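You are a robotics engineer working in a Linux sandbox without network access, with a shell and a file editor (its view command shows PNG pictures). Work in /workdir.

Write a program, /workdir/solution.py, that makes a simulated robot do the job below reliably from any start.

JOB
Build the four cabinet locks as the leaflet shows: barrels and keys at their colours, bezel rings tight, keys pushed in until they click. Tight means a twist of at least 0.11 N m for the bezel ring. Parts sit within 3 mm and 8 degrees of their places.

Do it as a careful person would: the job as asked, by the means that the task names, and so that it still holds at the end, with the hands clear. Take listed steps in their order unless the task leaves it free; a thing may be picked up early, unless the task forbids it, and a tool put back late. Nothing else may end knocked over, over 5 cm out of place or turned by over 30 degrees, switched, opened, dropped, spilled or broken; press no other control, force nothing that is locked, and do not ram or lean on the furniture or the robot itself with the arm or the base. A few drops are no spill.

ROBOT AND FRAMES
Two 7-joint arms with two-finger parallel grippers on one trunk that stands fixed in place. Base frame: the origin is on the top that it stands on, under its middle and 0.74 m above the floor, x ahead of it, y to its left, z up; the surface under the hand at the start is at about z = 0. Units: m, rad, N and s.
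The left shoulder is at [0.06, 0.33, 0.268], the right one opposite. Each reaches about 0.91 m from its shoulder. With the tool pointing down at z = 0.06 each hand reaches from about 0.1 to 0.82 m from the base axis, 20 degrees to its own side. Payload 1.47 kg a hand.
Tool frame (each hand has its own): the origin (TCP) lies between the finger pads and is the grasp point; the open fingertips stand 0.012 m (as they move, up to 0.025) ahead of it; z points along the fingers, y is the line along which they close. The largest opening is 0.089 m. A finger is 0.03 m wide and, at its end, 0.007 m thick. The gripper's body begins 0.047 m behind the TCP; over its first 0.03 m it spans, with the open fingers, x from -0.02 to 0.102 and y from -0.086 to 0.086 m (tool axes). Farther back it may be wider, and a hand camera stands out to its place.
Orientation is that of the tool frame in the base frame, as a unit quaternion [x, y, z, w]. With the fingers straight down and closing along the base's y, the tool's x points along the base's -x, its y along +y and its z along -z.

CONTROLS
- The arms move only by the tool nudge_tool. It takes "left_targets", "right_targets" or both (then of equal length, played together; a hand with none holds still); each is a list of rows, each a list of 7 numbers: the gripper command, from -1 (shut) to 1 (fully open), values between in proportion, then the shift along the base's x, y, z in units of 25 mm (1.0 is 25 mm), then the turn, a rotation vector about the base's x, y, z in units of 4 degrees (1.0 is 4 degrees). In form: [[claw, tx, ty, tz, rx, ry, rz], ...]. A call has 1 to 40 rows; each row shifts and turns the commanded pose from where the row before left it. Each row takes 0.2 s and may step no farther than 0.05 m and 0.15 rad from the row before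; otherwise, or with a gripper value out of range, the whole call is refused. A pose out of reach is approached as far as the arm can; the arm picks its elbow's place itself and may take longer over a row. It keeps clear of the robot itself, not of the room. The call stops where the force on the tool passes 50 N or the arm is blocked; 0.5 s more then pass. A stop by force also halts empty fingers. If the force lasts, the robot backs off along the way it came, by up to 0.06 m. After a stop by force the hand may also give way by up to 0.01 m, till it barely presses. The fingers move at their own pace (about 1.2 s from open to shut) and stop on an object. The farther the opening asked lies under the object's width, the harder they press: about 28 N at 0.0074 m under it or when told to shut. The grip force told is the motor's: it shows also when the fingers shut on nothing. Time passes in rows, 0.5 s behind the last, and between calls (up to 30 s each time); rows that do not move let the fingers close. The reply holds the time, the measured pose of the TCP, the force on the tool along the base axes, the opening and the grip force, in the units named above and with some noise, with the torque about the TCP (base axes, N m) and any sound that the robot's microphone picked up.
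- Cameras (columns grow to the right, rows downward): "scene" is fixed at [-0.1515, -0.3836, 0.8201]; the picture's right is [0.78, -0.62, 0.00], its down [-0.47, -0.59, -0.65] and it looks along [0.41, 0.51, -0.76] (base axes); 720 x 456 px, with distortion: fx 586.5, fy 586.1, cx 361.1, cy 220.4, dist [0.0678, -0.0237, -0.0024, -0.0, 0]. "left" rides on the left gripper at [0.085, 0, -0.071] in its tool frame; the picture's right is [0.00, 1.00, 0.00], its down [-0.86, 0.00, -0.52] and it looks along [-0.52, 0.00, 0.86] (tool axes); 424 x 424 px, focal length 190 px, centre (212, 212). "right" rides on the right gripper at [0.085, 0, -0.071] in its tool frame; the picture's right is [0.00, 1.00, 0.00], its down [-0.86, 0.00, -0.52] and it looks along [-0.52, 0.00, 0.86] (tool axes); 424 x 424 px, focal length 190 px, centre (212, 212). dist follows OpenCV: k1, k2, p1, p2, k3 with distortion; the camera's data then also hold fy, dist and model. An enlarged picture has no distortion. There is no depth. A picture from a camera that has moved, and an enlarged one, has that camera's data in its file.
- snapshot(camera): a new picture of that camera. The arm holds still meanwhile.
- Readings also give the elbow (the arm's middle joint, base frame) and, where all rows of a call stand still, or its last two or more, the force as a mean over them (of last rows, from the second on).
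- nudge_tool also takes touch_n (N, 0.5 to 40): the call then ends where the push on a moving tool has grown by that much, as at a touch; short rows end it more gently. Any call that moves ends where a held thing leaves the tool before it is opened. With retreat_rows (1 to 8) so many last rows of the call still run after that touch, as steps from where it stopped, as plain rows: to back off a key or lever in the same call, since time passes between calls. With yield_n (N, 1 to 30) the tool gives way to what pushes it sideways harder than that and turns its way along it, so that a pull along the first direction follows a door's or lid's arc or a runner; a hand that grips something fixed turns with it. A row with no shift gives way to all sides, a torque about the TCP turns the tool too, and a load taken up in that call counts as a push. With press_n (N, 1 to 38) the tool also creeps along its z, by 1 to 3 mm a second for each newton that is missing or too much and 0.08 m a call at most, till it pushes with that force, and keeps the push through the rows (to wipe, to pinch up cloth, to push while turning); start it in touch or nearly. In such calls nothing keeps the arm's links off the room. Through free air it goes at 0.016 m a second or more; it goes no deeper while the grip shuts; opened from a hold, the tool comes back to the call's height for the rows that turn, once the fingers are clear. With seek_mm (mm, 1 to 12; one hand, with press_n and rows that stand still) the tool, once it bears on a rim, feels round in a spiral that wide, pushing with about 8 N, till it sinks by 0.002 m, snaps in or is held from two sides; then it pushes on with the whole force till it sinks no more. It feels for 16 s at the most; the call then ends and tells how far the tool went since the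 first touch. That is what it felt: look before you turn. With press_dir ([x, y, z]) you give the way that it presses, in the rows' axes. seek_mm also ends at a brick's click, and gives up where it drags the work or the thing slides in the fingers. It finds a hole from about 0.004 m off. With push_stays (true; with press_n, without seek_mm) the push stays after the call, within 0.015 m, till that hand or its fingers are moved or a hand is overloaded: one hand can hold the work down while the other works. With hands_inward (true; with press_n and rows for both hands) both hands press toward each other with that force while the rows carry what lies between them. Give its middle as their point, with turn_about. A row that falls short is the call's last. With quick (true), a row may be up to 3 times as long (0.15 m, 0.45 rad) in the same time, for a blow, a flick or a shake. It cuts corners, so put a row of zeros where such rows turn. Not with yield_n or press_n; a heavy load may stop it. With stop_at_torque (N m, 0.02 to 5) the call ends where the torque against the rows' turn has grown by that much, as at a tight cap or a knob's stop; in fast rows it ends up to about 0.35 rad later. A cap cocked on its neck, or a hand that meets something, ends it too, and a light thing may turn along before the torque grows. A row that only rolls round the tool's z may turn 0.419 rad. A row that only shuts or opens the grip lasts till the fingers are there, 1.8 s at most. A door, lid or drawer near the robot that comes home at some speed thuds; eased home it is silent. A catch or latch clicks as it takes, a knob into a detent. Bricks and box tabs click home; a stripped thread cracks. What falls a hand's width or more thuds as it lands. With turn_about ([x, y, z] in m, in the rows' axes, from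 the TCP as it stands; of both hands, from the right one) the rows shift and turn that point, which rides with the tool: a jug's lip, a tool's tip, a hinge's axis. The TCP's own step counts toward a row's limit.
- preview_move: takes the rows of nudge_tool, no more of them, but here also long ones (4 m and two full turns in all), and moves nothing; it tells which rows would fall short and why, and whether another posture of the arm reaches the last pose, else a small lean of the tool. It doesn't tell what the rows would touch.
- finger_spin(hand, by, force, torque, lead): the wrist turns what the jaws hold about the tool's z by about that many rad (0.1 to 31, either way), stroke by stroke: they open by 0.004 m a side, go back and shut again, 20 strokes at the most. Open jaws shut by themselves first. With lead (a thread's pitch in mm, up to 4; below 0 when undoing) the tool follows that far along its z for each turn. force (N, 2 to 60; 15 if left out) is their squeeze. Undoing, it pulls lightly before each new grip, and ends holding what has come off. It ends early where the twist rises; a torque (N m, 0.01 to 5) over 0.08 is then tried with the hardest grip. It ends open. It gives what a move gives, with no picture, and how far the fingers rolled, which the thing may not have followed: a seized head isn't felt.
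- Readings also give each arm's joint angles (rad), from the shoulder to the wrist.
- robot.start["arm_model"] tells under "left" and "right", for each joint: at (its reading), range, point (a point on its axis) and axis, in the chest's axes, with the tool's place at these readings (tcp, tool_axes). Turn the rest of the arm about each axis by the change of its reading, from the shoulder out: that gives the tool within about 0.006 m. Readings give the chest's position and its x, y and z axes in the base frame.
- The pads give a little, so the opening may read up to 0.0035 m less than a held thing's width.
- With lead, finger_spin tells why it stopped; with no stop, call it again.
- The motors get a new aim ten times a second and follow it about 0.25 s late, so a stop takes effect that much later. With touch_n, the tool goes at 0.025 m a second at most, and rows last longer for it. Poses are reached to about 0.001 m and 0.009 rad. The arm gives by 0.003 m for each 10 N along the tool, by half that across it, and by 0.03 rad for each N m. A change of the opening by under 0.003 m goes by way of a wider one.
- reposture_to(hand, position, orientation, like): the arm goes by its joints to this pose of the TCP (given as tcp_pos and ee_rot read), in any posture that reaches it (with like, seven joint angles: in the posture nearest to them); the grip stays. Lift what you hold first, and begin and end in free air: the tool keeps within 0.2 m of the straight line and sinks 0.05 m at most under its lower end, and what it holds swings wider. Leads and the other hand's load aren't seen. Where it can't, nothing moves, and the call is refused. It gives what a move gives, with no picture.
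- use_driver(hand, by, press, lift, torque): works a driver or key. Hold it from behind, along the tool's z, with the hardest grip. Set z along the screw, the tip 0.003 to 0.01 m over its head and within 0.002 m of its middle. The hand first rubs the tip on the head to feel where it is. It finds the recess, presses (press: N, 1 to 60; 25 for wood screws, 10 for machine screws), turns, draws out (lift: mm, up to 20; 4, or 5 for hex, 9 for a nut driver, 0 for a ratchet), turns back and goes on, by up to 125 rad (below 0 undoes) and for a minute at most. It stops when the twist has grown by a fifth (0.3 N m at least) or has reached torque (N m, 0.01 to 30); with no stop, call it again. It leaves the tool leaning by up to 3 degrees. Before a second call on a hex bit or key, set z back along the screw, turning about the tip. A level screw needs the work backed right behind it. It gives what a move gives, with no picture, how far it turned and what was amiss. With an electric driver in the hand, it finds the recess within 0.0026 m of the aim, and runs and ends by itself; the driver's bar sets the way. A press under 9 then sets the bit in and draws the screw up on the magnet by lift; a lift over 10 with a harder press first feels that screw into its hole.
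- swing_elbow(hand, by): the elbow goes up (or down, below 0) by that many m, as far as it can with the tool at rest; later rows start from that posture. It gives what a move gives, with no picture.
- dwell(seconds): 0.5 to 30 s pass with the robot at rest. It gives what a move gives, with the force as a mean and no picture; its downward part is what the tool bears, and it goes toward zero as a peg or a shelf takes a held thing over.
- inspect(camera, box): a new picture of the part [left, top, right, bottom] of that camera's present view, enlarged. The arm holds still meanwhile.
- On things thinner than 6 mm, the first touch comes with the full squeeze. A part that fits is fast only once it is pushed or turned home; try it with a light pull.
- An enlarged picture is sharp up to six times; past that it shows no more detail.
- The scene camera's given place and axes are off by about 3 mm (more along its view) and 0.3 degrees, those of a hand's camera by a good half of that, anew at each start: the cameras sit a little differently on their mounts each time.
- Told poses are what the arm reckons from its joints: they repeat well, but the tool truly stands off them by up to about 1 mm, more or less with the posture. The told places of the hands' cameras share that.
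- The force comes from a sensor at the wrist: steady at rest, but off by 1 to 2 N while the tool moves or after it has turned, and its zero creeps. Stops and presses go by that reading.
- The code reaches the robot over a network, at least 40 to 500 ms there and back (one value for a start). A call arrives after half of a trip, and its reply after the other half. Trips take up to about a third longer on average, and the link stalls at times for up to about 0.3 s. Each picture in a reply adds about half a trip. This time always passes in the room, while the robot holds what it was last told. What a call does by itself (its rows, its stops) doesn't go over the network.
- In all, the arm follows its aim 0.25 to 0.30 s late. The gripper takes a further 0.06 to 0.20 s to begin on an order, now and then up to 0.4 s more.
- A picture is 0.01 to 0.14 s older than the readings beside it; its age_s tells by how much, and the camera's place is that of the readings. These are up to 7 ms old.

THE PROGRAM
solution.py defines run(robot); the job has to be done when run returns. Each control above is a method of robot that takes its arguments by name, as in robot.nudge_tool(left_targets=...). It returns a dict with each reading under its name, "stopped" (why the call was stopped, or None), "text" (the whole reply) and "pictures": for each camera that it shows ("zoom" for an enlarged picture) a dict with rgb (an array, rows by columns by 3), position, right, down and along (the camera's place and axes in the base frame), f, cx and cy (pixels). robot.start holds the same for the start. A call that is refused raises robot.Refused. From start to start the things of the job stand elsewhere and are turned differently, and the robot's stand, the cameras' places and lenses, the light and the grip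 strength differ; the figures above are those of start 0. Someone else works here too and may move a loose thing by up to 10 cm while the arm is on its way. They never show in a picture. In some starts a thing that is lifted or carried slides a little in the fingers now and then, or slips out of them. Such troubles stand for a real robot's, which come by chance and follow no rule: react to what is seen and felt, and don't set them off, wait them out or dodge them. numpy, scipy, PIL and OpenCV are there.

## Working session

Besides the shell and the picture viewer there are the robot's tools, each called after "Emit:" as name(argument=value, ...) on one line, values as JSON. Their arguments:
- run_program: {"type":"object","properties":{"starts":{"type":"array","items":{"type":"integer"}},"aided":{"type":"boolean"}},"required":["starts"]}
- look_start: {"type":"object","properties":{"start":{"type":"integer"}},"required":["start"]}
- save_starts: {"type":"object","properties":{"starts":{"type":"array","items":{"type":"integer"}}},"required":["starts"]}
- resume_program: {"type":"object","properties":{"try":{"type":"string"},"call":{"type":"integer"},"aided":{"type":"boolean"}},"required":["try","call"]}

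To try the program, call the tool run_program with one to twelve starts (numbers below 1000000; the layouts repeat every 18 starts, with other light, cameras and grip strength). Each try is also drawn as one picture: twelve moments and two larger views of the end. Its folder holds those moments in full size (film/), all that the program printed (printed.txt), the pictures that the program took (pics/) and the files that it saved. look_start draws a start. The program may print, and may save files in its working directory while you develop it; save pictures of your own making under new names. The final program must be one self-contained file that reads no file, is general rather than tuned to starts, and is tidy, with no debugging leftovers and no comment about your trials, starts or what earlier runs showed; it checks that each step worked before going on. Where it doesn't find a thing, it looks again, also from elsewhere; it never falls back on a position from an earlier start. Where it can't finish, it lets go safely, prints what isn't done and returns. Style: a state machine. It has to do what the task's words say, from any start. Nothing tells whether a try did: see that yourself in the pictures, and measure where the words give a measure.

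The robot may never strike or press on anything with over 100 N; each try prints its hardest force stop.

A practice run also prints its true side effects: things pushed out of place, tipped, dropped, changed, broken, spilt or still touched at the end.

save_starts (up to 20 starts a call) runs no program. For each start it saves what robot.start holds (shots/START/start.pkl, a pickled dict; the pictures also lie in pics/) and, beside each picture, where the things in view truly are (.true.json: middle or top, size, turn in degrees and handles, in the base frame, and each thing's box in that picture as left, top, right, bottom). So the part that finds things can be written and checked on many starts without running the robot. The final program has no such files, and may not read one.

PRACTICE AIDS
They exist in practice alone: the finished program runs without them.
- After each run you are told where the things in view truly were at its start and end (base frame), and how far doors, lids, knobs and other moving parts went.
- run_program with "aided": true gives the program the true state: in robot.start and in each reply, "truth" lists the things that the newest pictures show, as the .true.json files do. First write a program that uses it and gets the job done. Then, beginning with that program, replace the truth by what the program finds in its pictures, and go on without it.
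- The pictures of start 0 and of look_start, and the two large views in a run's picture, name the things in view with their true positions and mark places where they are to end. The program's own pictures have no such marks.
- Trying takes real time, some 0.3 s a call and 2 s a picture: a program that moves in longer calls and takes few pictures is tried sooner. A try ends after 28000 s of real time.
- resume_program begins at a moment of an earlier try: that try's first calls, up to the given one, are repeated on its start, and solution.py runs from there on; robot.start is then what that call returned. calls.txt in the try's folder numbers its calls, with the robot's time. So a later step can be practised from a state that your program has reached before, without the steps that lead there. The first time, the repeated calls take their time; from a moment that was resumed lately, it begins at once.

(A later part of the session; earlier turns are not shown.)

```bash
cd /workdir && cat src/10_* src/20_* src/40_*
```

```text
"""Builds four cabinet locks: housings, then barrels, bezel rings and keys.

Parts are found and measured by fitting their outlines to the pictures of the hand cameras.
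Every move is checked against a model of the arms and a height map of the bench.
The job itself is the state machine in class Job.  Lengths are in m, angles in degrees,
and a pose is a 4 x 4 matrix.
"""
import collections
import enum
import functools
import itertools

import cv2
import numpy as np
from scipy.linalg import block_diag
from scipy.spatial.distance import cdist
from scipy.spatial.transform import Rotation

MM = 0.001
X, Y, Z = np.eye(3)
HANDS = ("left", "right")
inv, norm = np.linalg.inv, np.linalg.norm


# ---------------------------------------------------------------------------- geometry

def unit(v):
    return v / (norm(v, axis=-1, keepdims=True) + 1e-12)


def shift(vector):
    pose = np.eye(4)
    pose[:3, 3] = vector
    return pose


def turn(axis, degrees):
    pose = np.eye(4)
    pose[:3, :3] = cv2.Rodrigues(np.radians(degrees) * np.asarray(axis, float))[0]
    return pose


def at(pose):
    return pose[..., :3, 3]


def moved_to(pose, point):
    return shift(point - at(pose)) @ pose


def turned_about(pose, point, axis, degrees):
    return shift(point) @ turn(axis, degrees) @ shift(-point) @ pose


def carry(pose, points):
    """The points, given in a pose's own frame, in the outer frame; for a stack of poses a stack of them."""
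    return points @ np.swapaxes(pose[..., :3, :3], -1, -2) + (at(pose) if pose.ndim == 2 else at(pose)[:, None])


def nudged(pose, step):
    """The pose after a shift step[:3] and a turn step[3:] (rad) about its own origin."""
    return moved_to(turn(step[3:], np.degrees(1)) @ pose, at(pose) + step[:3])


def step_between(first, second):
    spin = Rotation.from_matrix(second[:3, :3] @ first[:3, :3].T).as_rotvec()
    return np.r_[at(second) - at(first), spin]


def angle(a, b):
    return np.degrees(np.arccos(np.clip(np.sum(unit(a) * unit(b), axis=-1), -1, 1)))


def heading(vector):
    return np.degrees(np.arctan2(vector[1], vector[0]))


def half_turn(degrees):
    """The angle brought into -90..90, for things that look the same after half a turn."""
    return (degrees + 90) % 180 - 90


def tilt(pose):
    return angle(pose[..., :3, 2], Z)


def pointed(pose, direction):
    """The pose turned the shortest way until its z points along the direction."""
    axis = unit(np.cross(pose[:3, 2], direction) + 1e-9 * pose[:3, 1])
    return turned_about(pose, at(pose), axis, angle(pose[:3, 2], direction))


def crossing(eyes, spots):
    """The point nearest to the lines from each eye through its spot."""
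    flatteners = [1.001 * np.eye(3) - np.outer(way, way) for way in unit(np.subtract(spots, eyes))]
    return np.linalg.solve(sum(flatteners), sum(f @ spot for f, spot in zip(flatteners, spots)))


def resampled(loop, spacing):
    """Evenly spaced points on a closed polyline, and its direction at each."""
    sides = np.roll(loop, -1, axis=0) - loop
    ends = np.cumsum(norm(sides, axis=1))
    count = max(4, int(ends[-1] / spacing))
    along = (np.arange(count) + 0.5) * ends[-1] / count
    side = np.searchsorted(ends, along)
    direction = unit(sides[side])
    return loop[side] + sides[side] - direction * (ends[side] - along)[:, None], direction


def circle(radius):
    angles = np.radians(np.arange(0, 360, 7.5))
    return radius * np.c_[np.cos(angles), np.sin(angles)]


def oblong(width, depth, corner=0.0, middle=(0, 0)):
    angles = np.radians(np.arange(7.5, 360, 15) if corner else np.arange(45, 360, 90))
    out = np.c_[np.cos(angles), np.sin(angles)]
    return np.sign(out) * [width / 2 - corner, depth / 2 - corner] + corner * out + middle


def grid(point, reach, step):
    """A level square of points around one."""
    ticks = np.arange(-reach, reach, step)
    return point + np.stack(np.meshgrid(ticks, ticks, 0.0), -1)[:, :, 0]


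def raised(outline, height):
    return np.c_[outline, np.full(len(outline), height)]


# ---------------------------------------------------------------------------- shapes

class Shape:
    """The edges by which a thing is known.  It is given in mm, z up from its foot.

    An edge sample is a row: point, direction, weight, and 1 where its left side is dark.
    """

    def __init__(self, origin=0.0, spacing=1.2):
        self.origin, self.spacing = origin, spacing * MM
        self.solids, self.lumps = [], []
        self.edges, self.faces, self.owner = np.zeros((0, 8)), np.zeros((0, 2, 3)), np.zeros(0)

    def _loop(self, outline, height, weight, facing, rim, dark=0):
        if not weight:
            return
        points, along = resampled(raised(outline, height - self.origin) * MM, self.spacing)
        ones = np.ones(len(points))
        face = np.outer(ones, facing * Z)
        self.edges = np.r_[self.edges, np.c_[points, along, weight * ones, dark * ones]]
        self.faces = np.r_[self.faces, np.stack([face, np.cross(along, Z) if rim else face], 1)]
        self.owner = np.r_[self.owner, (len(self.solids) - 1) * ones]

    def prism(self, outline, low, high, weights):
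        """A convex outline swept along z; weights are for its lower rim, sides and upper rim."""
        low_z, high_z = (low - self.origin) * MM, (high - self.origin) * MM
        outward = unit(circle(1)[::2])
        planes = np.r_[np.c_[raised(outward, 0), (outline @ outward.T).max(0) * MM],
                       [[0, 0, 1, high_z], [0, 0, -1, -low_z]]]
        self.solids.append((outline * MM, low_z, high_z, weights[1], planes))
        self._loop(outline, low, weights[0], -1, True)
        self._loop(outline, high, weights[2], 1, True)
        return self

    def mark(self, outline, height, weight, dark=0, facing=1):
        """A line on an end face of the last prism."""
        self._loop(outline, height, weight, facing, False, dark)
        return self

    def bands(self, outline, heights):
        """Lines that run round the side of the last prism."""
        for height in heights:
            self._loop(outline, height, 1, 0, True)
        return self

    def lump(self, points, weight):
        """A rounded convex piece, of which only the contour shows."""
        self.lumps.append(((points - self.origin * Z) * MM, weight))
        return self

    def pieces(self):
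        """The corner points of each convex piece."""
        return ([np.r_[raised(outline, low), raised(outline, high)] for outline, low, high, *_ in self.solids]
                + [cloud for cloud, _ in self.lumps])

    def outline(self, pose, eye):
        """The edge samples seen from the eye, in the base frame."""
        eye = (eye - at(pose)) @ pose[:3, :3]
        sight = unit(eye - self.edges[:, :3])
        shown = (np.einsum("nfk,nk->nf", self.faces, sight) > 0.1).any(1)
        rows, owners = [self.edges[shown]], [self.owner[shown]]
        for index, (outline, low, high, weight, _) in enumerate(self.solids):
            sides = np.roll(outline, -1, axis=0) - outline
            to_eye = eye[:2] - outline
            front = sides[:, 1] * to_eye[:, 0] > sides[:, 0] * to_eye[:, 1]
            heights = np.arange(low + self.spacing / 2, high, self.spacing)
            for x, y in outline[(front != np.roll(front, 1)) & (weight > 0)]:
                rows.append(np.array([[x, y, z, 0, 0, 1, weight, 0] for z in heights]))
                owners.append(np.full(len(heights), index))
        across = unit(np.cross(eye, [0.36, 0.48, 0.8]))
        screen = np.c_[across, np.cross(unit(eye), across)]
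        for cloud, weight in self.lumps:
            flat = cloud @ screen / ((eye - cloud) @ unit(eye))[:, None]
            hull = cv2.convexHull(flat.astype(np.float32), returnPoints=False)[:, 0]
            points, along = resampled(cloud[hull], self.spacing)
            rows.append(np.c_[points, along, np.tile([weight, 0], (len(points), 1))])
            owners.append(np.full(len(points), -1))
        rows, owners = np.concatenate(rows), np.concatenate(owners)
        free = np.ones(len(rows), bool)
        for index, solid in enumerate(self.solids):
            free &= (owners == index) | ~behind(rows[:, :3], eye, solid[4])
        rows = rows[free]
        return np.c_[carry(pose, rows[:, :3]), rows[:, 3:6] @ pose[:3, :3].T, rows[:, 6:]]


def behind(points, eye, planes):
    """Which points a convex solid (rows of outward normal and offset) hides from the eye."""
    slack = planes[:, 3] - 0.05 * MM - points @ planes[:, :3].T
    rate = (eye - points) @ planes[:, :3].T + 1e-12
    crossing = slack / rate
    return np.where(rate < 0, crossing, 0).max(1) < np.where(rate > 0, crossing, 1).min(1)


def slab(outline, thickness, edge=0.0):
    """Points of a flat piece that stands in the y-z plane and has rounded edges."""
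    outward = unit(np.roll(outline, -1, axis=0) - np.roll(outline, 1, axis=0))[:, ::-1] * [1, -1]
    layers = [np.c_[np.full(len(outline), np.sign(a) * (thickness / 2 - edge) + edge * np.sin(a)),
                    outline - outward * edge * (1 - np.cos(a))]
              for a in np.radians([-80, -45, -10, 10, 45, 80])]
    return np.concatenate(layers)


def with_neck(shape, foot=0):
    return (shape.prism(circle(14), foot + 14.4, foot + 17.3, (0.7, 0.7, 1))
            .prism(circle(10.55), foot + 17.3, foot + 35.3, (0.3, 0.7, 1)))


def with_bore(shape):
    return shape.mark(circle(7.85), 35.3, 0.7).mark(circle(6.9), 34.4, 2, dark=1)


def with_cap(shape):
    return shape.prism(circle(7.2), 30.3, 33, (1.3, 4, 0.3)).prism(circle(6.9), 33, 34.1, (0, 0, 1))


FOOT = np.clip(circle(11), [-9.5, -11], [9.5, 11])
HOUSING = with_bore(with_neck(Shape(17.5).prism(circle(10.7), 0.7, 14.4, (0.25, 0.4, 0))
                              .mark(circle(9.9), 0, 1, facing=-1)))
SEATED_HOUSING = with_bore(with_neck(Shape(17.5)))
HOUSING_FOOT = (Shape(17.5, 0.7).prism(FOOT, 0.7, 14.4, (1, 1, 0))
                .prism(circle(14), 14.4, 17.3, (0, 0, 0)))
THREAD = (Shape(17.5).prism(circle(14), 14.4, 17.3, (0, 0, 0)).prism(circle(10.4), 17.3, 35.3, (0, 0, 0))
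          .bands(circle(10.4), (28, 30.2, 32.4)))
BARREL = with_cap(Shape(17, 0.8).prism(circle(5.5), 2.8, 4, (1, 2, 0)).prism(circle(6.3), 5.2, 30.3, (0.7, 0.3, 0)))
SEATED_BARREL = with_cap(with_neck(Shape(17), -5))
SLOT = Shape(17, 0.5).mark(oblong(7.8, 2.4), 34.1, 1, dark=1)
RING = (Shape(6.5).prism(circle(14.4), 0, 13, (0.25, 0.25, 1)).mark(circle(5.8), 12.8, 1.5)
        .mark(circle(12.2), 0, 1, facing=-1).mark(circle(10.9), 1.2, 0.5, facing=-1))
BOW_POINTS = slab(oblong(23.2, 23, 7, (0, 40)), 6.2, 1.6)[:, [1, 0, 2]]
BLADE_POINTS = slab(oblong(7, 29, 0, (0, 14.5)), 2)[:, [1, 0, 2]]
BOW = Shape(40).lump(BOW_POINTS, 1)
KEY = Shape(40).lump(BOW_POINTS, 1).lump(BLADE_POINTS, 0.7)
CUP = Shape(7).prism(circle(11), 0, 14, (1, 1, 0.7)).mark(circle(7.7), 14, 0.5)
HOLDER = Shape(40).prism(oblong(17, 13), 0, 23, (0, 0, 0))
NEST_ROW = (84, 28, -28, -84)
PATCH = np.array([-30, 0, 10.4]) * MM


def with_nest(shape, y, faint=0):
    return (shape.prism(oblong(29.9, 33.4, 0, (0, y)), 10, 22, (faint, 0, 1))
            .mark(oblong(21.9, 25.35, 0, (0, y)), 22, 0.5).mark(oblong(19, 22.5, 0, (0, y)), 21, faint))


def fixture_shape(faint):
    """The plate with its label, colour marks and nests; faint is the weight of its lesser edges."""
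    shape = Shape(0, 1.5).prism(oblong(92, 246), 0, 10, (faint, 0, faint))
    shape.mark(oblong(9.4, 70.5, 0, (35, 0)), 10.4, 1)
    for y in NEST_ROW:
        shape.mark(oblong(16.1, 26.1, 3, (-30, y)), 10.4, 1)
    for y in NEST_ROW:
        with_nest(shape, y, faint)
    return shape


NEST = with_nest(Shape(22), 0)
FIXTURE, WHOLE_FIXTURE = fixture_shape(0), fixture_shape(1)


# ---------------------------------------------------------------------------- the arms

TIP = 0.025
FULL_OPENING, SLIM_OPENING = 0.089, 0.03
STRIDE, SHORT_STRIDE = 0.025, 0.004
DOWN = np.diag([-1.0, 1.0, -1.0, 1.0])


class Mishap(Exception):
    """A step did not go as it should."""


def tool_turn(yaw, pitch=0.0):
    """The tool pointing down, turned by yaw, then leant so that pitch lowers its camera."""
    return turn(Z, yaw) @ turn(Y, -pitch) @ DOWN


def block(low, high, spacing):
    """Points on the surface of a box that is given in mm."""
    ticks = [np.linspace(a, b, int(np.ceil((b - a) / s)) + 1)
             for a, b, s in zip(low, high, np.broadcast_to(spacing, 3))]
    points = np.array(list(itertools.product(*ticks)))
    return points[((points == low) | (points == high)).any(1)] * MM


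def box_planes(pose, low, high):
    normals = np.r_[pose[:3, :3].T, -pose[:3, :3].T]
    return np.c_[normals, np.r_[high, -np.array(low)] + normals @ at(pose)]


def finger_points(shut, opened):
    """Points around the room that the fingers sweep between two openings, in the tool frame."""
    inner, outer = shut / MM / 2, opened / MM / 2
    side = np.r_[block((-15, inner, -14), (15, outer + 6.5, 25), (3.75, 4, 6.5)),
                 block((-8, outer + 7, -20), (8, outer + 13, 17), (5.5, 6, 7.5))]
    return np.r_[side, side * [1, -1, 1]]


def body_points(opened):
    """Points on the gripper's linkage, body and camera, in the tool frame."""
    half = opened / MM / 2
    side = np.r_[block((-14, half, -34), (14, half + 22, -20), 14),
                 block((-18, half + 20, -47), (18, half + 38, -34), 18),
                 block((-20, half + 30, -77), (20, min(half + 52, 88), -47), 15)]
    return np.r_[side, side * [1, -1, 1], block((-22, -50, -77), (22, 50, -47), 15),
                 block((-38, -52, -160), (38, 52, -77), 19), [[-0.055, 0, -0.077]],
                 block((30, -24, -102), (105, 24, -55), 15)]


class Arm:
    """One arm's kinematics and its shape as balls.  All methods work on stacks of postures."""

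    def __init__(self, start, name):
        model = start["arm_model"][name]
        chest = shift(start["chest position"])
        self.zero, self.limits = np.array(model["at"]), np.array(model["range"])
        self.points, self.axes = carry(chest, np.array(model["point"])), unit(np.array(model["axis"]))
        self.tool = chest @ shift(model["tcp"])
        self.tool[:3, :3] = np.array(model["tool_axes"]).T
        self.shoulder = self.points[1]
        self.side = 1 if name == "left" else -1
        out, down = self.side * self.axes, self.tool[:3, 2]
        elbow, wrist, upper = self.points[3], self.points[4], unit(self.points[2] - self.shoulder)
        fore = self.axes[4] * np.sign(self.axes[4] @ (wrist - elbow))
        balls = [(0, self.shoulder * [1, 1, s], radius)
                 for s, radius in ((0.22, 0.065), (0.3, 0.065), (0.46, 0.058), (0.64, 0.055), (0.82, 0.05), (1, 0.055))]
        balls += [(1, self.shoulder - 0.06 * out[1] + s * upper, 0.05) for s in (0, 0.07)]
        balls += [(2, self.shoulder + s * upper, 0.05) for s in (0.13, 0.19, 0.25)]
        self.trunk = len(balls)
        balls += [(3, elbow, 0.052), (3, elbow + 0.06 * out[3], 0.05),
                  (3, wrist - 0.3 * fore + 0.045 * out[3], 0.045)]
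        balls += [(4, wrist - s * fore, 0.045) for s in (0.26, 0.2, 0.14)]
        balls += [(4, wrist - s * fore + 0.05 * out[5], 0.04) for s in (0.08, 0)]
        balls += [(5, wrist, 0.045)] + [(5, at(self.tool) - s * down, 0.043) for s in (0.27, 0.22, 0.18)]
        self.links, self.centres, self.radii = (np.array(column) for column in zip(*balls))

    def chain(self, postures):
        """How each link stands against the posture in which the model was given."""
        total, frames = np.eye(4), []
        for point, axis, change in zip(self.points, self.axes, (postures - self.zero).T):
            cross = np.cross(np.eye(3), axis)
            joint = np.tile(np.eye(4), (len(postures), 1, 1))
            joint[:, :3, :3] += (np.multiply.outer(np.sin(change), cross)
                                 + np.multiply.outer(1 - np.cos(change), cross @ cross))
            joint[:, :3, 3] = point - joint[:, :3, :3] @ point
            total = total @ joint
            frames.append(total)
        return np.stack(frames, 1)

    def shape(self, postures):
        """The tool's poses and the centres of the arm's balls."""
        frames = self.chain(postures)
        links = frames[:, self.links]
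        return frames[:, 6] @ self.tool, np.einsum("nbij,bj->nbi", links[..., :3, :3], self.centres) + at(links)

    def postures_for(self, poses, swing=0.0, flipped=False):
        """Like solve, from scratch, with the elbow swung so far and the wrist bent either way."""
        postures = np.tile([0, 0, swing, 2.3, 0, 0.8, 0], (len(poses), 1))
        bearing = np.radians(heading((at(poses) - 0.2 * poses[:, :3, 2] - self.shoulder).T))
        postures[:, 0] = bearing * self.axes[0, 2] - swing
        left = self.shape(postures)[0][:, :3, :3].transpose(0, 2, 1) @ poses[:, :3, :3]
        roll = np.arctan2(left[:, 1, 0] - left[:, 0, 1], left[:, 0, 0] + left[:, 1, 1])
        postures[:, 6] = roll * np.sign(self.axes[6] @ self.tool[:3, 2])
        postures = self.solve(poses, postures)[0]
        if flipped:
            postures[:, 4:] = postures[:, 4:] * [1, -1, 1] + [np.pi, 0, np.pi]
        postures[:, 4:] = (postures[:, 4:] + np.pi) % (2 * np.pi) - np.pi
        return self.solve(poses, postures)

    def solve(self, poses, seeds):
        """Postures near the seeds that reach the poses, and which of them do."""
        postures, free = np.array(seeds, float), [0, 1, 3, 4, 5, 6]
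        for _ in range(12):
            frames = self.chain(postures)
            tools = frames[:, 6] @ self.tool
            spin = Rotation.from_matrix(poses[:, :3, :3] @ tools[:, :3, :3].transpose(0, 2, 1))
            error = np.c_[at(poses) - at(tools), 0.3 * spin.as_rotvec()]
            if norm(error, axis=1).max() < 1e-4:
                break
            axes = np.einsum("njab,jb->nja", frames[..., :3, :3], self.axes)
            points = np.einsum("njab,jb->nja", frames[..., :3, :3], self.points) + at(frames)
            rates = np.concatenate([np.cross(axes, at(tools)[:, None] - points), 0.3 * axes], 2)[:, free]
            step = np.linalg.solve(rates @ rates.transpose(0, 2, 1) + 2e-5 * np.eye(6),
                                   rates @ error[..., None])[..., 0]
            postures[:, free] += step / np.maximum(1, abs(step).max(1, keepdims=True) / 0.4)
        return postures, (norm(error, axis=1) < 5e-4) & (self.leeway(postures).min(1) > 0.04)

    def leeway(self, postures):
        """How far each joint is from its nearer stop; the wrist roll keeps a reserve."""
        room = np.minimum(postures - self.limits[:, 0], self.limits[:, 1] - postures)
        return room - [0, 0, 0, 0, 0, 0, 0.2]

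    def strain(self, postures):
        """A cost for postures near a stop, with the wrist rolled far or the arm or wrist stretched."""
        near_stop = np.maximum(0, 1 - self.leeway(postures) / [0.3, 0.3, 0.3, 0.2, 0.3, 0.3, 0.9]).sum(1)
        stretched = np.maximum(0, 1.2 - postures[:, 3]) + 4 * np.maximum(0, 0.4 - abs(postures[:, 5]))
        return near_stop + stretched + 0.3 * abs(postures[:, 4]) + abs(postures[:, 2])


class Hand:
    """One hand of the robot: its latest readings, the pose it was sent to, and its moves."""

    def __init__(self, robot, name):
        self.robot, self.name, self.arm = robot, name, Arm(robot.start, name)
        self.take(robot.start)
        self.aim, self.opening, self.home = self.pose, FULL_OPENING, (self.pose, self.posture)
        self.lens = robot.start["pictures"][name]
        self.mount, self.grey = inv(self.pose) @ camera_pose(self.lens), BENCH_GREY
        self.load, self.held, self.span, self.turn_score = None, np.eye(4), 0.0, 0.0
        aside = [0.27, 0.01, 0.1] if name == "left" else [0.25, -0.2, 0.08]
        self.rest_pose = shift(self.arm.shoulder + aside) @ tool_turn(150 * self.arm.side)
        self.rest, self.trail = self.arm.postures_for(self.rest_pose[None])[0][0], []

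    def take(self, reply):
        self.pose = shift(reply[self.name + "_tcp_pos"])
        self.pose[:3, :3] = Rotation.from_quat(reply[self.name + "_ee_rot"]).as_matrix()
        self.posture = np.array(reply[self.name + "_joint angles"])
        self.force = np.array(reply[self.name + "_contact_force"])
        self.width = reply[self.name + "_grip_width"]
        self.stopped, self.text = reply.get("stopped"), reply.get("text", "")
        if "out of reach" in self.text and not self.stopped:
            self.stopped = "the pose is out of its reach"
        if "left the tool" in (self.stopped or ""):
            self.span = np.inf
        return self.stopped

    def rows(self, start, target, stride):
        """The rows of a straight move; with shorter strides it also turns more slowly."""
        step = step_between(start, target)
        count = min(int(np.ceil(max(norm(step[:3]), 0.24 * norm(step[3:]), stride) / stride)), 40)
        row = np.r_[2 * self.opening / FULL_OPENING - 1, step[:3] / 0.025 / count, np.degrees(step[3:]) / 4 / count]
        return [row.tolist()] * count

    def can_follow(self, poses):
        """Asks the robot whether it can go on from the first of these poses, where it stands, through the others."""
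        rows = sum(map(self.rows, poses, poses[1:], (STRIDE, SHORT_STRIDE)), [])
        return not rows or "fall short" not in self.robot.preview_move(**{self.name + "_targets": rows})["text"]

    def glide(self, target, stride=STRIDE, **options):
        """Moves straight to the target; gives the reason if the robot stopped short."""
        rows = self.rows(self.aim, target, stride)
        self.take(self.robot.nudge_tool(**{self.name + "_targets": rows}, **options))
        way = unit(at(target) - at(self.aim))
        if self.stopped and "touch_n" in options:
            target = shift(way * (way @ (at(self.pose) - at(target)))) @ target
        elif self.stopped:
            target = self.pose
        self.aim = target
        return self.stopped

    def move(self, *targets):
        """Moves through free air from one target to the next."""
        for target in targets:
            if self.glide(target):
                raise Mishap(f"the {self.name} hand was stopped: {self.stopped}")

    def feel(self, target, force, stride=2 * MM):
        """Moves down to the target until it meets that force; gives how far above it it stopped."""
        self.glide(target, stride, touch_n=force)
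        return self.pose[2, 3] - target[2, 3]

    def screw(self, turns, pitch, **options):
        """Spins what is between the fingers along its thread; gives whether the twist rose as asked."""
        self.take(self.robot.finger_spin(hand=self.name, by=2 * np.pi * turns,
                                         lead=float(np.sign(turns)) * pitch / MM, **options))
        self.aim, self.opening = self.pose, self.width
        return "rose to the torque" in self.text

    def holds(self):
        return abs(self.width - self.span) < 3 * MM

    def check_load(self):
        if not self.holds():
            raise Mishap(f"the {self.load} is no longer in the fingers")

    def set_opening(self, opening):
        if opening != self.opening:
            self.opening = opening
            self.glide(self.aim)

    def reposture(self, pose, posture):
        self.take(self.robot.reposture_to(
            hand=self.name, position=at(pose).tolist(), like=posture.tolist(),
            orientation=Rotation.from_matrix(pose[:3, :3]).as_quat().tolist()))
        self.aim = self.pose if self.stopped else pose
        return self.stopped

    def photo(self, point, field):
        """An enlarged view of a square of that size around the point, taken once the arm has settled."""
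        self.take(self.robot.dwell(seconds=0.5))
        local = carry(inv(self.pose @ self.mount), point)
        size = self.lens["rgb"].shape[0]
        half = int(np.clip(self.lens["f"] * field / 2 / local[2], size / 12, size / 2))
        middle = np.array([self.lens["cx"], self.lens["cy"]]) + self.lens["f"] * local[:2] / local[2]
        u, v = np.clip(middle, half, size - half).astype(int).tolist()
        picture = self.robot.inspect(camera=self.name, box=[u - half, v - half, u + half, v + half])["pictures"]["zoom"]
        pads = [box_planes(self.pose @ turn(Z, side), [-0.016, self.width / 2, -0.05],
                           [0.016, self.width / 2 + 0.014, TIP + MM]) for side in (0, 180)]
        return View(picture["rgb"], self.pose @ self.mount, picture["f"],
                    (picture["cx"], picture["cy"]), pads if local[2] < 0.35 else (), self.grey, self)


def camera_pose(picture):
    pose = np.eye(4)
    pose[:3] = np.array([picture[key] for key in ("right", "down", "along", "position")]).T
    return pose
```

```bash
cd /workdir && cat src/50_* src/70_*
```

```text
# ---------------------------------------------------------------------------- free room

MAP_CORNER, MAP_SIZE = np.array([-0.2, -0.8]), (1000, 1500)
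MARGINS, OWN_GAP, SPARE = (1, 3, 6, 10, 50), 0.02, 0.005
HUB, BENCH_EDGE = np.array([0.3, 0.0, 0.0]), -0.03
LEAFLET_WIDTH, LEAFLET_DEPTH, LEAFLET_HEIGHT = 0.42, 0.19, 0.266
MAST_BAR = box_planes(np.eye(4), [-0.11, -0.026, 0.09], [0.072, 0.026, 0.12])
MAST_BALLS = np.array([[0, 0, 0.03, 0.025], [0, 0, 0.07, 0.025]]
                      + [[-0.19 * (z - 0.115), 0, z, 0.035] for z in np.arange(0.13, 0.8, 0.05)])


def leaflet_planes(pose, width=LEAFLET_WIDTH):
    """The wedge that the leaflet's stand takes up behind the middle of its foot."""
    face = pose[:3, :3] @ unit(np.array([-LEAFLET_HEIGHT, 0, LEAFLET_DEPTH]))
    return np.r_[box_planes(pose, [0, -width / 2, -1], [LEAFLET_DEPTH, width / 2, LEAFLET_HEIGHT]),
                 [np.r_[face, face @ at(pose) + 4 * MM]]]


def cells(points):
    return np.clip(((points[..., :2] - MAP_CORNER) / MM + 0.5).astype(np.int32), 0, np.array(MAP_SIZE) - 1)


def stamp(heights, points):
    """Raises the map under a convex piece to the height of its top."""
    hull = cv2.convexHull(np.int32(cells(points)))[:, 0]
    (x0, y0), (x1, y1) = hull.min(0), hull.max(0) + 1
    patch = np.zeros((x1 - x0, y1 - y0), np.float32)
    cv2.fillConvexPoly(patch, np.int32(hull - [x0, y0])[:, ::-1].copy(), float(points[:, 2].max()))
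    heights[x0:x1, y0:y1] = np.maximum(heights[x0:x1, y0:y1], patch)


def height_at(heights, points):
    index = cells(points)
    return heights[index[..., 0], index[..., 1]]


def ball_gaps(points, centres, radii):
    """For each point of each stack, the distance to the nearest ball."""
    points, centres, radii = (a.astype(np.float32) for a in (points, centres, radii))
    squares = ((points ** 2).sum(-1)[..., None] + (centres ** 2).sum(-1)[..., None, :]
               - 2 * points @ np.swapaxes(centres, -1, -2))
    return (np.sqrt(np.maximum(squares, 0)) - radii).min(-1)


class Room:
    """What the arms must keep clear of, and the choice of postures and ways that do."""

    def __init__(self, hands):
        self.hands = hands
        self.floor = np.zeros(MAP_SIZE, np.float32)
        stamp(self.floor, raised(circle(0.046), 0.09))
        self.floor[:cells(BENCH_EDGE * X)[0]] += 0.045
        for hand in hands:
            stamp(self.floor, raised(circle(0.07) + hand.arm.shoulder[:2], 0.045))
        self.walls = [np.array([[0, -1, 0, -0.49]]), np.array([[-1, 0, 0, -0.68]])]
        self.leaflet = leaflet_planes(shift(0.39 * X), 2)
        self.furnish([])

    def furnish(self, pieces):
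        """Maps the heights of the floor and these pieces, widened by each of the margins."""
        heights = self.floor.copy()
        for points in pieces:
            stamp(heights, points)
        self.heights = []
        for growth in np.diff((0,) + MARGINS):
            form = cv2.MORPH_ELLIPSE if growth < 10 else cv2.MORPH_RECT
            heights = cv2.dilate(heights, cv2.getStructuringElement(form, (2 * growth + 1,) * 2))
            self.heights.append(heights)

    def headroom(self, tools, points, margin, lowest=0.0):
        """How high the lowest of the tool's points is over the map, for each pose."""
        spots = carry(tools, points)
        return (spots[..., 2] - np.maximum(lowest, height_at(self.heights[MARGINS.index(margin)], spots))).min(1)

    def crowding(self, tools, fingers, body):
        """A cost for tool poses close to things on the bench; infinite where they would touch."""
        cost = np.where(self.headroom(tools, fingers, 1) > MM, 0, np.inf)
        free = np.isfinite(cost)
        if free.any():
            tools = tools[free]
            over = self.headroom(tools, body, 10)
            cost[free] += (2 * (self.headroom(tools, fingers, 3) < MM) + (self.headroom(tools, fingers, 6) < MM)
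                           + np.where(over > 3 * MM, np.maximum(0, 1.5 - over / 0.01), np.inf))
        return cost

    def off_columns(self, tools, points):
        """At which poses the tool's points keep as far from the arms' own columns as the robot wants."""
        centres, radii = (np.concatenate([getattr(hand.arm, name)[:2] for hand in self.hands])
                          for name in ("centres", "radii"))
        return ball_gaps(carry(tools, points), centres, radii).min(1) > OWN_GAP + MM

    def other(self, hand):
        return next(h for h in self.hands if h is not hand)

    def gaps(self, hand, postures, points, other_posture, spare=0.0):
        """How much more than needed the arm and the tool's points keep from all that stands up.

        spare is needed in addition from the robot itself and from the leaflet.
        """
        arm, other = hand.arm, self.other(hand).arm
        tools, balls = arm.shape(postures)
        spots = carry(tools, points)
        other_tool, other_balls = (a[0] for a in other.shape(other_posture[None]))
        other_hand = carry(other_tool, np.array([[0, 0, -0.09], [0.07, 0, -0.08], [0, 0, -0.02]]))
        centres = np.r_[MAST_BALLS[:, :3], other_balls, other_hand]
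        radii = np.r_[MAST_BALLS[:, 3], other.radii, 0.09, 0.05, 0.07]
        moving = np.concatenate([spots, balls[:, 6:]], 1)
        sizes = np.r_[np.zeros(len(points)), arm.radii[6:] + 0.008]
        gaps = ball_gaps(moving, centres, radii) - np.where(sizes, 0.032, 0.02) - spare
        solids = [(MAST_BAR, 0.009 + spare), (self.leaflet, np.minimum(0.3 * moving[..., 2] - 4 * MM, 0.015) + spare)]
        for planes, margin in solids + [(wall, 0.02) for wall in self.walls]:
            gaps = np.minimum(gaps, (moving @ planes[:, :3].T - planes[:, 3]).max(-1) - margin)
        own = ball_gaps(np.concatenate([spots, balls[:, -4:]], 1), balls[:, :arm.trunk], arm.radii[:arm.trunk])
        own -= np.r_[np.zeros(len(points)), arm.radii[-4:]] + OWN_GAP + spare
        limbs = balls[:, arm.trunk:]
        low = limbs[..., 2] - arm.radii[arm.trunk:] - height_at(self.heights[-1], limbs) - 0.01
        return np.c_[gaps - sizes, own, low].min(1)

    def cramped(self, hand, posture):
        return self.gaps(hand, posture[None], tool_points(hand), self.other(hand).posture, 3 * SPARE)[0] < 0

    def follow(self, hand, chains, points, branch):
        """For chains of poses that the arm can pass: their numbers, first postures and costs."""
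        entries, good = hand.arm.postures_for(chains[:, 0], *branch)
        postures, costs = entries.copy(), np.zeros(len(chains))
        for link in range(chains.shape[1]):
            index = np.flatnonzero(good)
            if len(index):
                after, reached = hand.arm.solve(chains[index, link], postures[index])
                gaps = self.gaps(hand, after, points, self.other(hand).rest, 0 if link else SPARE)
                good[index] = reached & (gaps > 0) & (abs(after - postures[index]).max(1) < 0.8)
                costs[index] += (hand.arm.strain(after) + np.maximum(0, 1 - gaps / 0.03)) / chains.shape[1]
                postures[index] = after
        costs += abs(entries - hand.posture) @ [0.2, 0.2, 0.2, 0.2, 0.2, 0.2, 0.1]
        return zip(np.flatnonzero(good), entries[good], costs[good])

    def options(self, hands, chains, costs, points, shelf=100):
        """Yields (hand, chain number, first posture) for chains of poses, good ones first."""
        order = np.argsort(costs, kind="stable")[:np.isfinite(costs).sum()]
        for branches in (((0, False), (0, True)), ((-0.6, False), (0.6, False))):
            for first in range(0, len(order), shelf):
                index = order[first:first + shelf]
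                found = [(cost + costs[index[i]], hand, index[i], entry)
                         for hand, branch in itertools.product(hands, branches)
                         for i, entry, cost in self.follow(hand, chains[index], points, branch)]
                for option in sorted(found, key=lambda option: option[0]):
                    yield option[1:]

    def passable(self, hand, first, last, points):
        """Whether the arm can go from one posture to the other, all joints at once."""
        postures = np.linspace(first, last, int(abs(last - first).max() / 0.03) + 4)
        gaps = np.minimum(self.gaps(hand, postures, points, self.other(hand).posture, SPARE),
                          self.headroom(hand.arm.shape(postures)[0], points, 10, 0.04) - 0.015)
        gained = np.minimum(np.maximum.accumulate(gaps), np.maximum.accumulate(gaps[::-1])[::-1])
        return (gaps > np.minimum(0, gained - 2 * MM)).all()

    def route(self, hand, pose, posture):
        """Stops (pose, posture) on a free way to the pose: straight, else higher up; or None."""
        points = tool_points(hand)
        middle = np.array([shift(HUB + [-0.03, 0.1 * hand.arm.side, 0.3]) @ tool_turn(140 * hand.arm.side)])
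        middle = (middle[0], hand.arm.postures_for(middle)[0][0])

        def stop_over(low_pose, low_posture, lift):
            high = shift(lift * Z + 0.3 * lift * unit((HUB - at(low_pose)) * [1, 1, 0])) @ low_pose
            postures, good = hand.arm.solve(high[None], low_posture[None])
            good &= self.gaps(hand, postures, points, self.other(hand).posture, 2 * SPARE) > 0
            return [(high, postures[0])] if lift and good[0] else []

        lifts, cramped, known = (0, 0.04, 0.1, 0.2), self.cramped(hand, posture), {}
        leave = {lift: stop_over(hand.pose, hand.posture, lift) for lift in lifts}
        arrive = {lift: stop_over(pose, posture, lift) for lift in lifts}
        pairs = sorted(itertools.product(lifts, lifts), key=lambda pair: sum(pair) + (cramped and not arrive[pair[1]]))
        for between, (up, down) in itertools.product(([], [middle]), pairs):
            stops = leave[up] + between + arrive[down] + [(pose, posture)]
            for first, last in zip([hand.posture] + [stop[1] for stop in stops], [stop[1] for stop in stops]):
                leg = first.tobytes() + last.tobytes()
                if leg not in known:
                    known[leg] = self.passable(hand, first, last, points)
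                if not known[leg]:
                    break
            else:
                return stops
        return None

    def hop(self, hand, pose, posture, splits=2):
        """One leg of a route, done in thirds if the robot refuses it whole; gives whether it got there.

        A cramped pose is entered in a straight line: by its joints the robot might choose another posture.
        """
        start, step = (hand.aim, hand.posture), step_between(hand.aim, pose)
        try:
            if norm(step) < 0.21 and abs(posture - hand.posture).max() < 0.8 and self.cramped(hand, posture):
                if not hand.can_follow([hand.aim, pose]):
                    return False
                hand.move(pose)
            elif hand.reposture(pose, posture):
                raise Mishap(f"the {hand.name} arm was stopped: {hand.stopped}")
        except hand.robot.Refused:
            thirds = np.linspace(hand.posture, posture, 4)[1:3]
            stops = [*zip(hand.arm.shape(thirds)[0], thirds), (pose, posture)]
            return splits > 0 and all(self.hop(hand, *stop, splits - 1) for stop in stops)
        hand.trail.append(start)
        return True

    def travel(self, hand, pose, posture):
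        """Takes the hand to the pose; False where there is no way or the robot refuses it."""
        stops = self.route(hand, pose, posture)
        return stops is not None and all(self.hop(hand, *stop) for stop in stops)

    def park(self, hand):
        """Takes the arm to its rest, if need be back along the way it came."""
        for stop in hand.trail[:-12:-1] + [(hand.rest_pose, hand.rest)]:
            if abs(hand.posture - hand.rest).max() < 0.15 or self.travel(hand, hand.rest_pose, hand.rest):
                return
            self.travel(hand, *stop)

    def reach(self, options, chains, tries=25):
        """Goes to the start of the first option that works; gives (hand, index) or None."""
        in_vain = []
        fresh = ((hand, index, posture) for hand, index, posture in options
                 if not any(hand is other and abs(posture - failed).max() < 0.2 for other, failed in in_vain))
        for hand, index, posture in itertools.islice(fresh, tries):
            self.park(self.other(hand))
            if self.travel(hand, chains[index, 0], posture) and hand.can_follow(chains[index]):
                return hand, index
            in_vain.append((hand, posture))
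        return None


def tool_points(hand, opening=None):
    """Points on the hand and on what it holds, in the tool frame."""
    opening = hand.width if opening is None else opening
    load = [carry(hand.held, piece)[::3] for piece in hand.load.kind.pieces] if hand.load else []
    return np.concatenate([finger_points(opening, opening)[::4], body_points(opening)] + load)


# ---------------------------------------------------------------------------- the parts

def leaning(*leans, spin=0):
    """A part's orientations when it leans that far, to every side."""
    return [turn(Z, way) @ turn(Y, lean) @ turn(Z, spin) for lean in leans
            for way in np.linspace(0, 360, int(1 + 27 * np.sin(np.radians(lean))), endpoint=False)]


UPRIGHT, SPINS = leaning(0), [turn(Z, spin) for spin in range(-90, 90, 15)]


class Kind:
    """A sort of part.

    rests: the orientations in which it may lie: upright, those that are common besides, and rare ones;
    ends: its foot and top along z, in mm; paint: points of its coloured piece;
    usual: how much of its outline normally shows; sure: the score above which it is beyond doubt.
    """

    def __init__(self, name, shape, ends, usual, sure=1.0, rests=(UPRIGHT,), paint=None):
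        self.name, self.shape, self.usual, self.sure, self.rests, self.paint = name, shape, usual, sure, rests, paint
        self.foot, self.top = np.array(ends) * MM
        self.lift = min(self.top - self.foot, 0.03)
        self.pieces = shape.pieces()
        self.points = np.concatenate(self.pieces)

    def depth(self, pose):
        """How far the part reaches below its origin when it is turned like that."""
        return -min((self.points @ pose[2, :3]).min(), self.foot * pose[2, 2])


HOUSINGS = Kind("housing", HOUSING, (-17.5, 17.8), 130, 0.64,
                [UPRIGHT, leaning(20, 73, 100, 180), leaning(45, 60, 87, 114, 128, 143, 160)])
BARRELS = Kind("barrel", BARREL, (-17, 17), 95, 0.6,
               [UPRIGHT, leaning(68, 88, 108), leaning(20, 45, 128)], np.concatenate(BARREL.pieces()[2:]))
RINGS = Kind("bezel ring", RING, (-6.5, 6.5), 135, 0.76,
             [UPRIGHT, leaning(20, 90, 160, 180), leaning(40, 70, 110, 140)])
KEYS = Kind("key", KEY, (-40, 11), 100, 0.54,
            [SPINS, leaning(92) + leaning(92, spin=90),
             leaning(20, 45, 70, 108, spin=90) + leaning(92, spin=60) + leaning(92, spin=120)
             + [spun @ turn(Y, 180) for spun in SPINS]], BOW.pieces()[0])
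CUPS = Kind("cup", CUP, (-7, 7), 70)
HOLDERS = Kind("key holder", HOLDER, (-40, -17), 1)
NESTS = Kind("nest", NEST, (-12, 0), 100)
SEATED_HOUSINGS = Kind("housing", SEATED_HOUSING, (-17.5, 17.8), 150)
SEATED_BARRELS = Kind("barrel", SEATED_BARREL, (-17, 17), 150, paint=BARRELS.paint)
SEATED_KEYS = Kind("key", BOW, (-40, 11), 50, rests=[SPINS], paint=KEYS.paint)
SORTS = [(HOUSINGS, None), (RINGS, None)] + list(itertools.product((BARRELS, KEYS), COLOURS))


class Part:
    def __init__(self, kind, colour, pose, score=0.0):
        self.kind, self.colour, self.pose, self.score = kind, colour, pose, score

    @property
    def sort(self):
        return self.kind, self.colour

    def pieces(self):
        return [carry(self.pose, piece) for piece in self.kind.pieces]

    def level(self):
        """The height of its lowest point."""
        return self.pose[2, 3] - self.kind.depth(self.pose)

    def among(self, others):
        """Whether it takes up the same place as one of the others."""
        return any(norm((at(self.pose) - at(other.pose))[:2]) < 0.013 for other in others)

    def __str__(self):
        return f"{self.colour} {self.kind.name}" if self.colour else self.kind.name


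def likeliest(parts):
    return sorted(parts, key=lambda part: -part.score - 0.04 * (tilt(part.pose) < 6))


def likeness(view, kind, colour, pose):
    """0..1 for how well the picture's colours and shades suit the part at that pose."""
    if colour:
        inside = silhouette(view.project(carry(pose, kind.paint)), view.size[::-1])
        near, far = (cv2.dilate(inside, np.ones((3, 3), np.uint8), iterations=int(r / view.grain(at(pose))) + 1)
                     for r in (0.8 * MM, 3 * MM))
        tint, around = view.tint(colour), far - near
        filled, spilt = ((tint * zone).sum() / (zone.sum() + 1) for zone in (inside, around))
        return float(np.clip(2.5 * filled - 0.2, 0, 1) * np.clip(1.25 - spilt, 0.3, 1))
    slant = angle(pose[:3, 2], view.eye - at(pose))
    if kind is HOUSINGS and 55 < slant < 140 and view.grain(at(pose)) < 0.25 * MM:
        return min(1.0, 0.45 + 1.5 * support(view, THREAD, pose))
    if kind in (RINGS, NESTS) or slant > 55:
        return 1.0
    hole, rim, near = (np.median(view.tones(carry(pose, raised(circle(r * MM), kind.top))).mean(1))
                       for r in (5.6, 9.1, 24))
    if kind is CUPS:
        return float(np.clip(1 + 5 * (near - rim), 0, 1))
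    bore = np.clip(4 * (rim - hole) - 0.2, 0, 1)
    return float(bore * np.clip(1.6 + 4 * (rim - near), 0.4, 1) if tilt(pose) < 30 else max(bore, 0.6))


def change(view, earlier, point):
    """0..1 for how unlike the bench around a point looks to how any of the earlier views shows it."""
    patch = grid(point, 0.022, MM)
    return 1 - max((cv2.matchTemplate(other.tones(patch), view.tones(patch[7:-7, 7:-7]), cv2.TM_CCOEFF_NORMED).max()
                    for other in earlier if other.shows(point, 25)), default=1)


class Finder:
    """Finds parts in views of one spot.  Edges of the known (shape, pose) pairs count for little."""

    REACH = 0.024

    def __init__(self, views, room=None, known=()):
        self.views, self.room = views, room
        self.explained = [np.concatenate([np.zeros((0, 4))] + [np.hstack(view.edges(shape, pose)[1:3])
                                                               for shape, pose in known]) for view in views]

    def rate(self, kind, colour, poses):
        """The part that the views show at these poses, with a score (0..1) for how well they bear it out."""
        scores = [support(view, kind.shape, pose, explained) * likeness(view, kind, colour, pose)
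                  * min(1, 0.4 + 0.6 * view.edges(kind.shape, pose)[3].sum() / kind.usual)
                  for view, pose, explained in zip(self.views, poses, self.explained)]
        return Part(kind, colour, np.mean(poses, axis=0), (np.mean(scores) + min(scores)) / 2)

    def refine(self, kind, colour, pose):
        """Fits a rough pose to the views; gives the part."""
        firmness, small = doubt((6, 6, 4), (10, 10, 10)), [view.coarse(at(pose)) for view in self.views]
        poses = fit_together(small, kind.shape, pose, firmness, (2.2, 1.8, 1.4, 1.2), [pose] * len(small))
        if small != self.views:
            poses = fit_together(self.views, kind.shape, pose, firmness, (1.2, 0.9, 0.7, 0.5, 0.5), poses)
        return self.rate(kind, colour, poses)

    def locate(self, kind, colour, place):
        """The part that should stand at about this place, as the views show it."""
        small, eyes, found = [view.coarse(at(place)) for view in self.views], [view.eye for view in self.views], []
        for pose in place @ np.array(kind.rests[0]):
            spots = [at(slide(view, kind.shape, pose, 0.018, colour, kind.paint)) for view in small]
            found.append(self.refine(kind, colour, moved_to(pose, crossing(eyes, spots))))
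        return likeliest(found)[0]

    def resting_spots(self, point, step):
        """A grid around the point on the floor; with several views, at every level of what stands there."""
        ground = grid(point * [1, 1, 0], self.REACH, step)
        floor, top = height_at(self.room.floor, ground)[..., None], height_at(self.room.heights[0], ground).max()
        if len(self.views) == 1:
            return ground + np.minimum(floor, 0.01) * Z
        levels = np.arange(floor.min() - 2 * MM, min(top, 0.052) + 2.5 * MM, MM)
        return np.concatenate([ground + level * Z for level in levels])

    def guesses(self, kind, colour, rests, point, count):
        """The rough poses near a point, turned about like one of the rests, that suit the views best."""
        small = [view.coarse(point) for view in self.views]
        grain = small[0].grain(point)
        if colour and small[0].tint_around(colour, small[0].project(point), int((self.REACH + 0.02) / grain)).sum() < 15:
            return []
        spots = self.resting_spots(point, grain)
        middle, lift = spots.mean((0, 1)), kind.depth(rests[0]) * Z
        shifts = [np.float32(view.project(spots + lift) - view.project(middle + lift)) for view in small]
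        span = min(int(abs(np.array(shifts)).max()) + 1, PAD)

        def placed(rest):
            pose = moved_to(rest, middle + kind.depth(rest) * Z)
            scores = sum(sample(agreement(view, kind.shape, pose, span, colour, kind.paint), pixels + span)
                         for view, pixels in zip(small, shifts)) / len(small)
            return Part(kind, colour, shift(spots.reshape(-1, 3)[scores.argmax()] - middle) @ pose, scores.max())

        found = likeliest(map(placed, rests))
        if len(rests) > 20:
            sways = [np.eye(4)] + [turn(axis, 5) for axis in raised(circle(1)[::8], 0)]
            found = likeliest(likeliest(placed(part.pose @ sway) for sway in sways)[0] for part in found[:3 * count])
        return [part.pose for part in found[:count] if part.score > 0.2]

    def candidates(self, sorts, point, group, count=1):
        """Parts that may be near the point, so many of each sort, lying as in that group of rests."""
        return [self.refine(kind, colour, pose) for kind, colour in sorts
                for pose in self.guesses(kind, colour, kind.rests[group], point, count)]

    def busy_spots(self):
        """Where a view from above has unexplained edges on the bench that run in several directions."""
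        view, room = self.views[0], self.room
        du, dv = view.slopes
        ground = view.on_level(np.indices(view.size).T.reshape(-1, 2), 0.015)
        free = height_at(room.floor, ground) < 0.04
        for screen in [room.leaflet, MAST_BAR] + room.walls:
            free &= ~behind(ground, view.eye, screen)
        free = free.reshape(du.shape[:2]).astype(np.uint8)
        free[tuple(np.round(self.explained[0][:, 1::-1]).astype(int).T)] = 0
        power = (du * du + dv * dv) @ THIRDS
        weight = cv2.erode(free, np.ones((5, 5), np.uint8)) * (power > view.faint ** 2) / (power + 2 * view.faint ** 2)
        uu, uv, vv = (cv2.GaussianBlur(weight * (product @ THIRDS), (0, 0), 10) for product in (du * du, du * dv, dv * dv))
        busy = uu + vv - np.hypot(uu - vv, 2 * uv)
        spots = []
        while busy.max() > 0.13:
            u, v = cv2.minMaxLoc(busy)[3]
            spots.append(ground[v * view.size[0] + u])
            cv2.rectangle(busy, (u - 30, v - 30), (u + 30, v + 30), 0, -1)
        return spots
```

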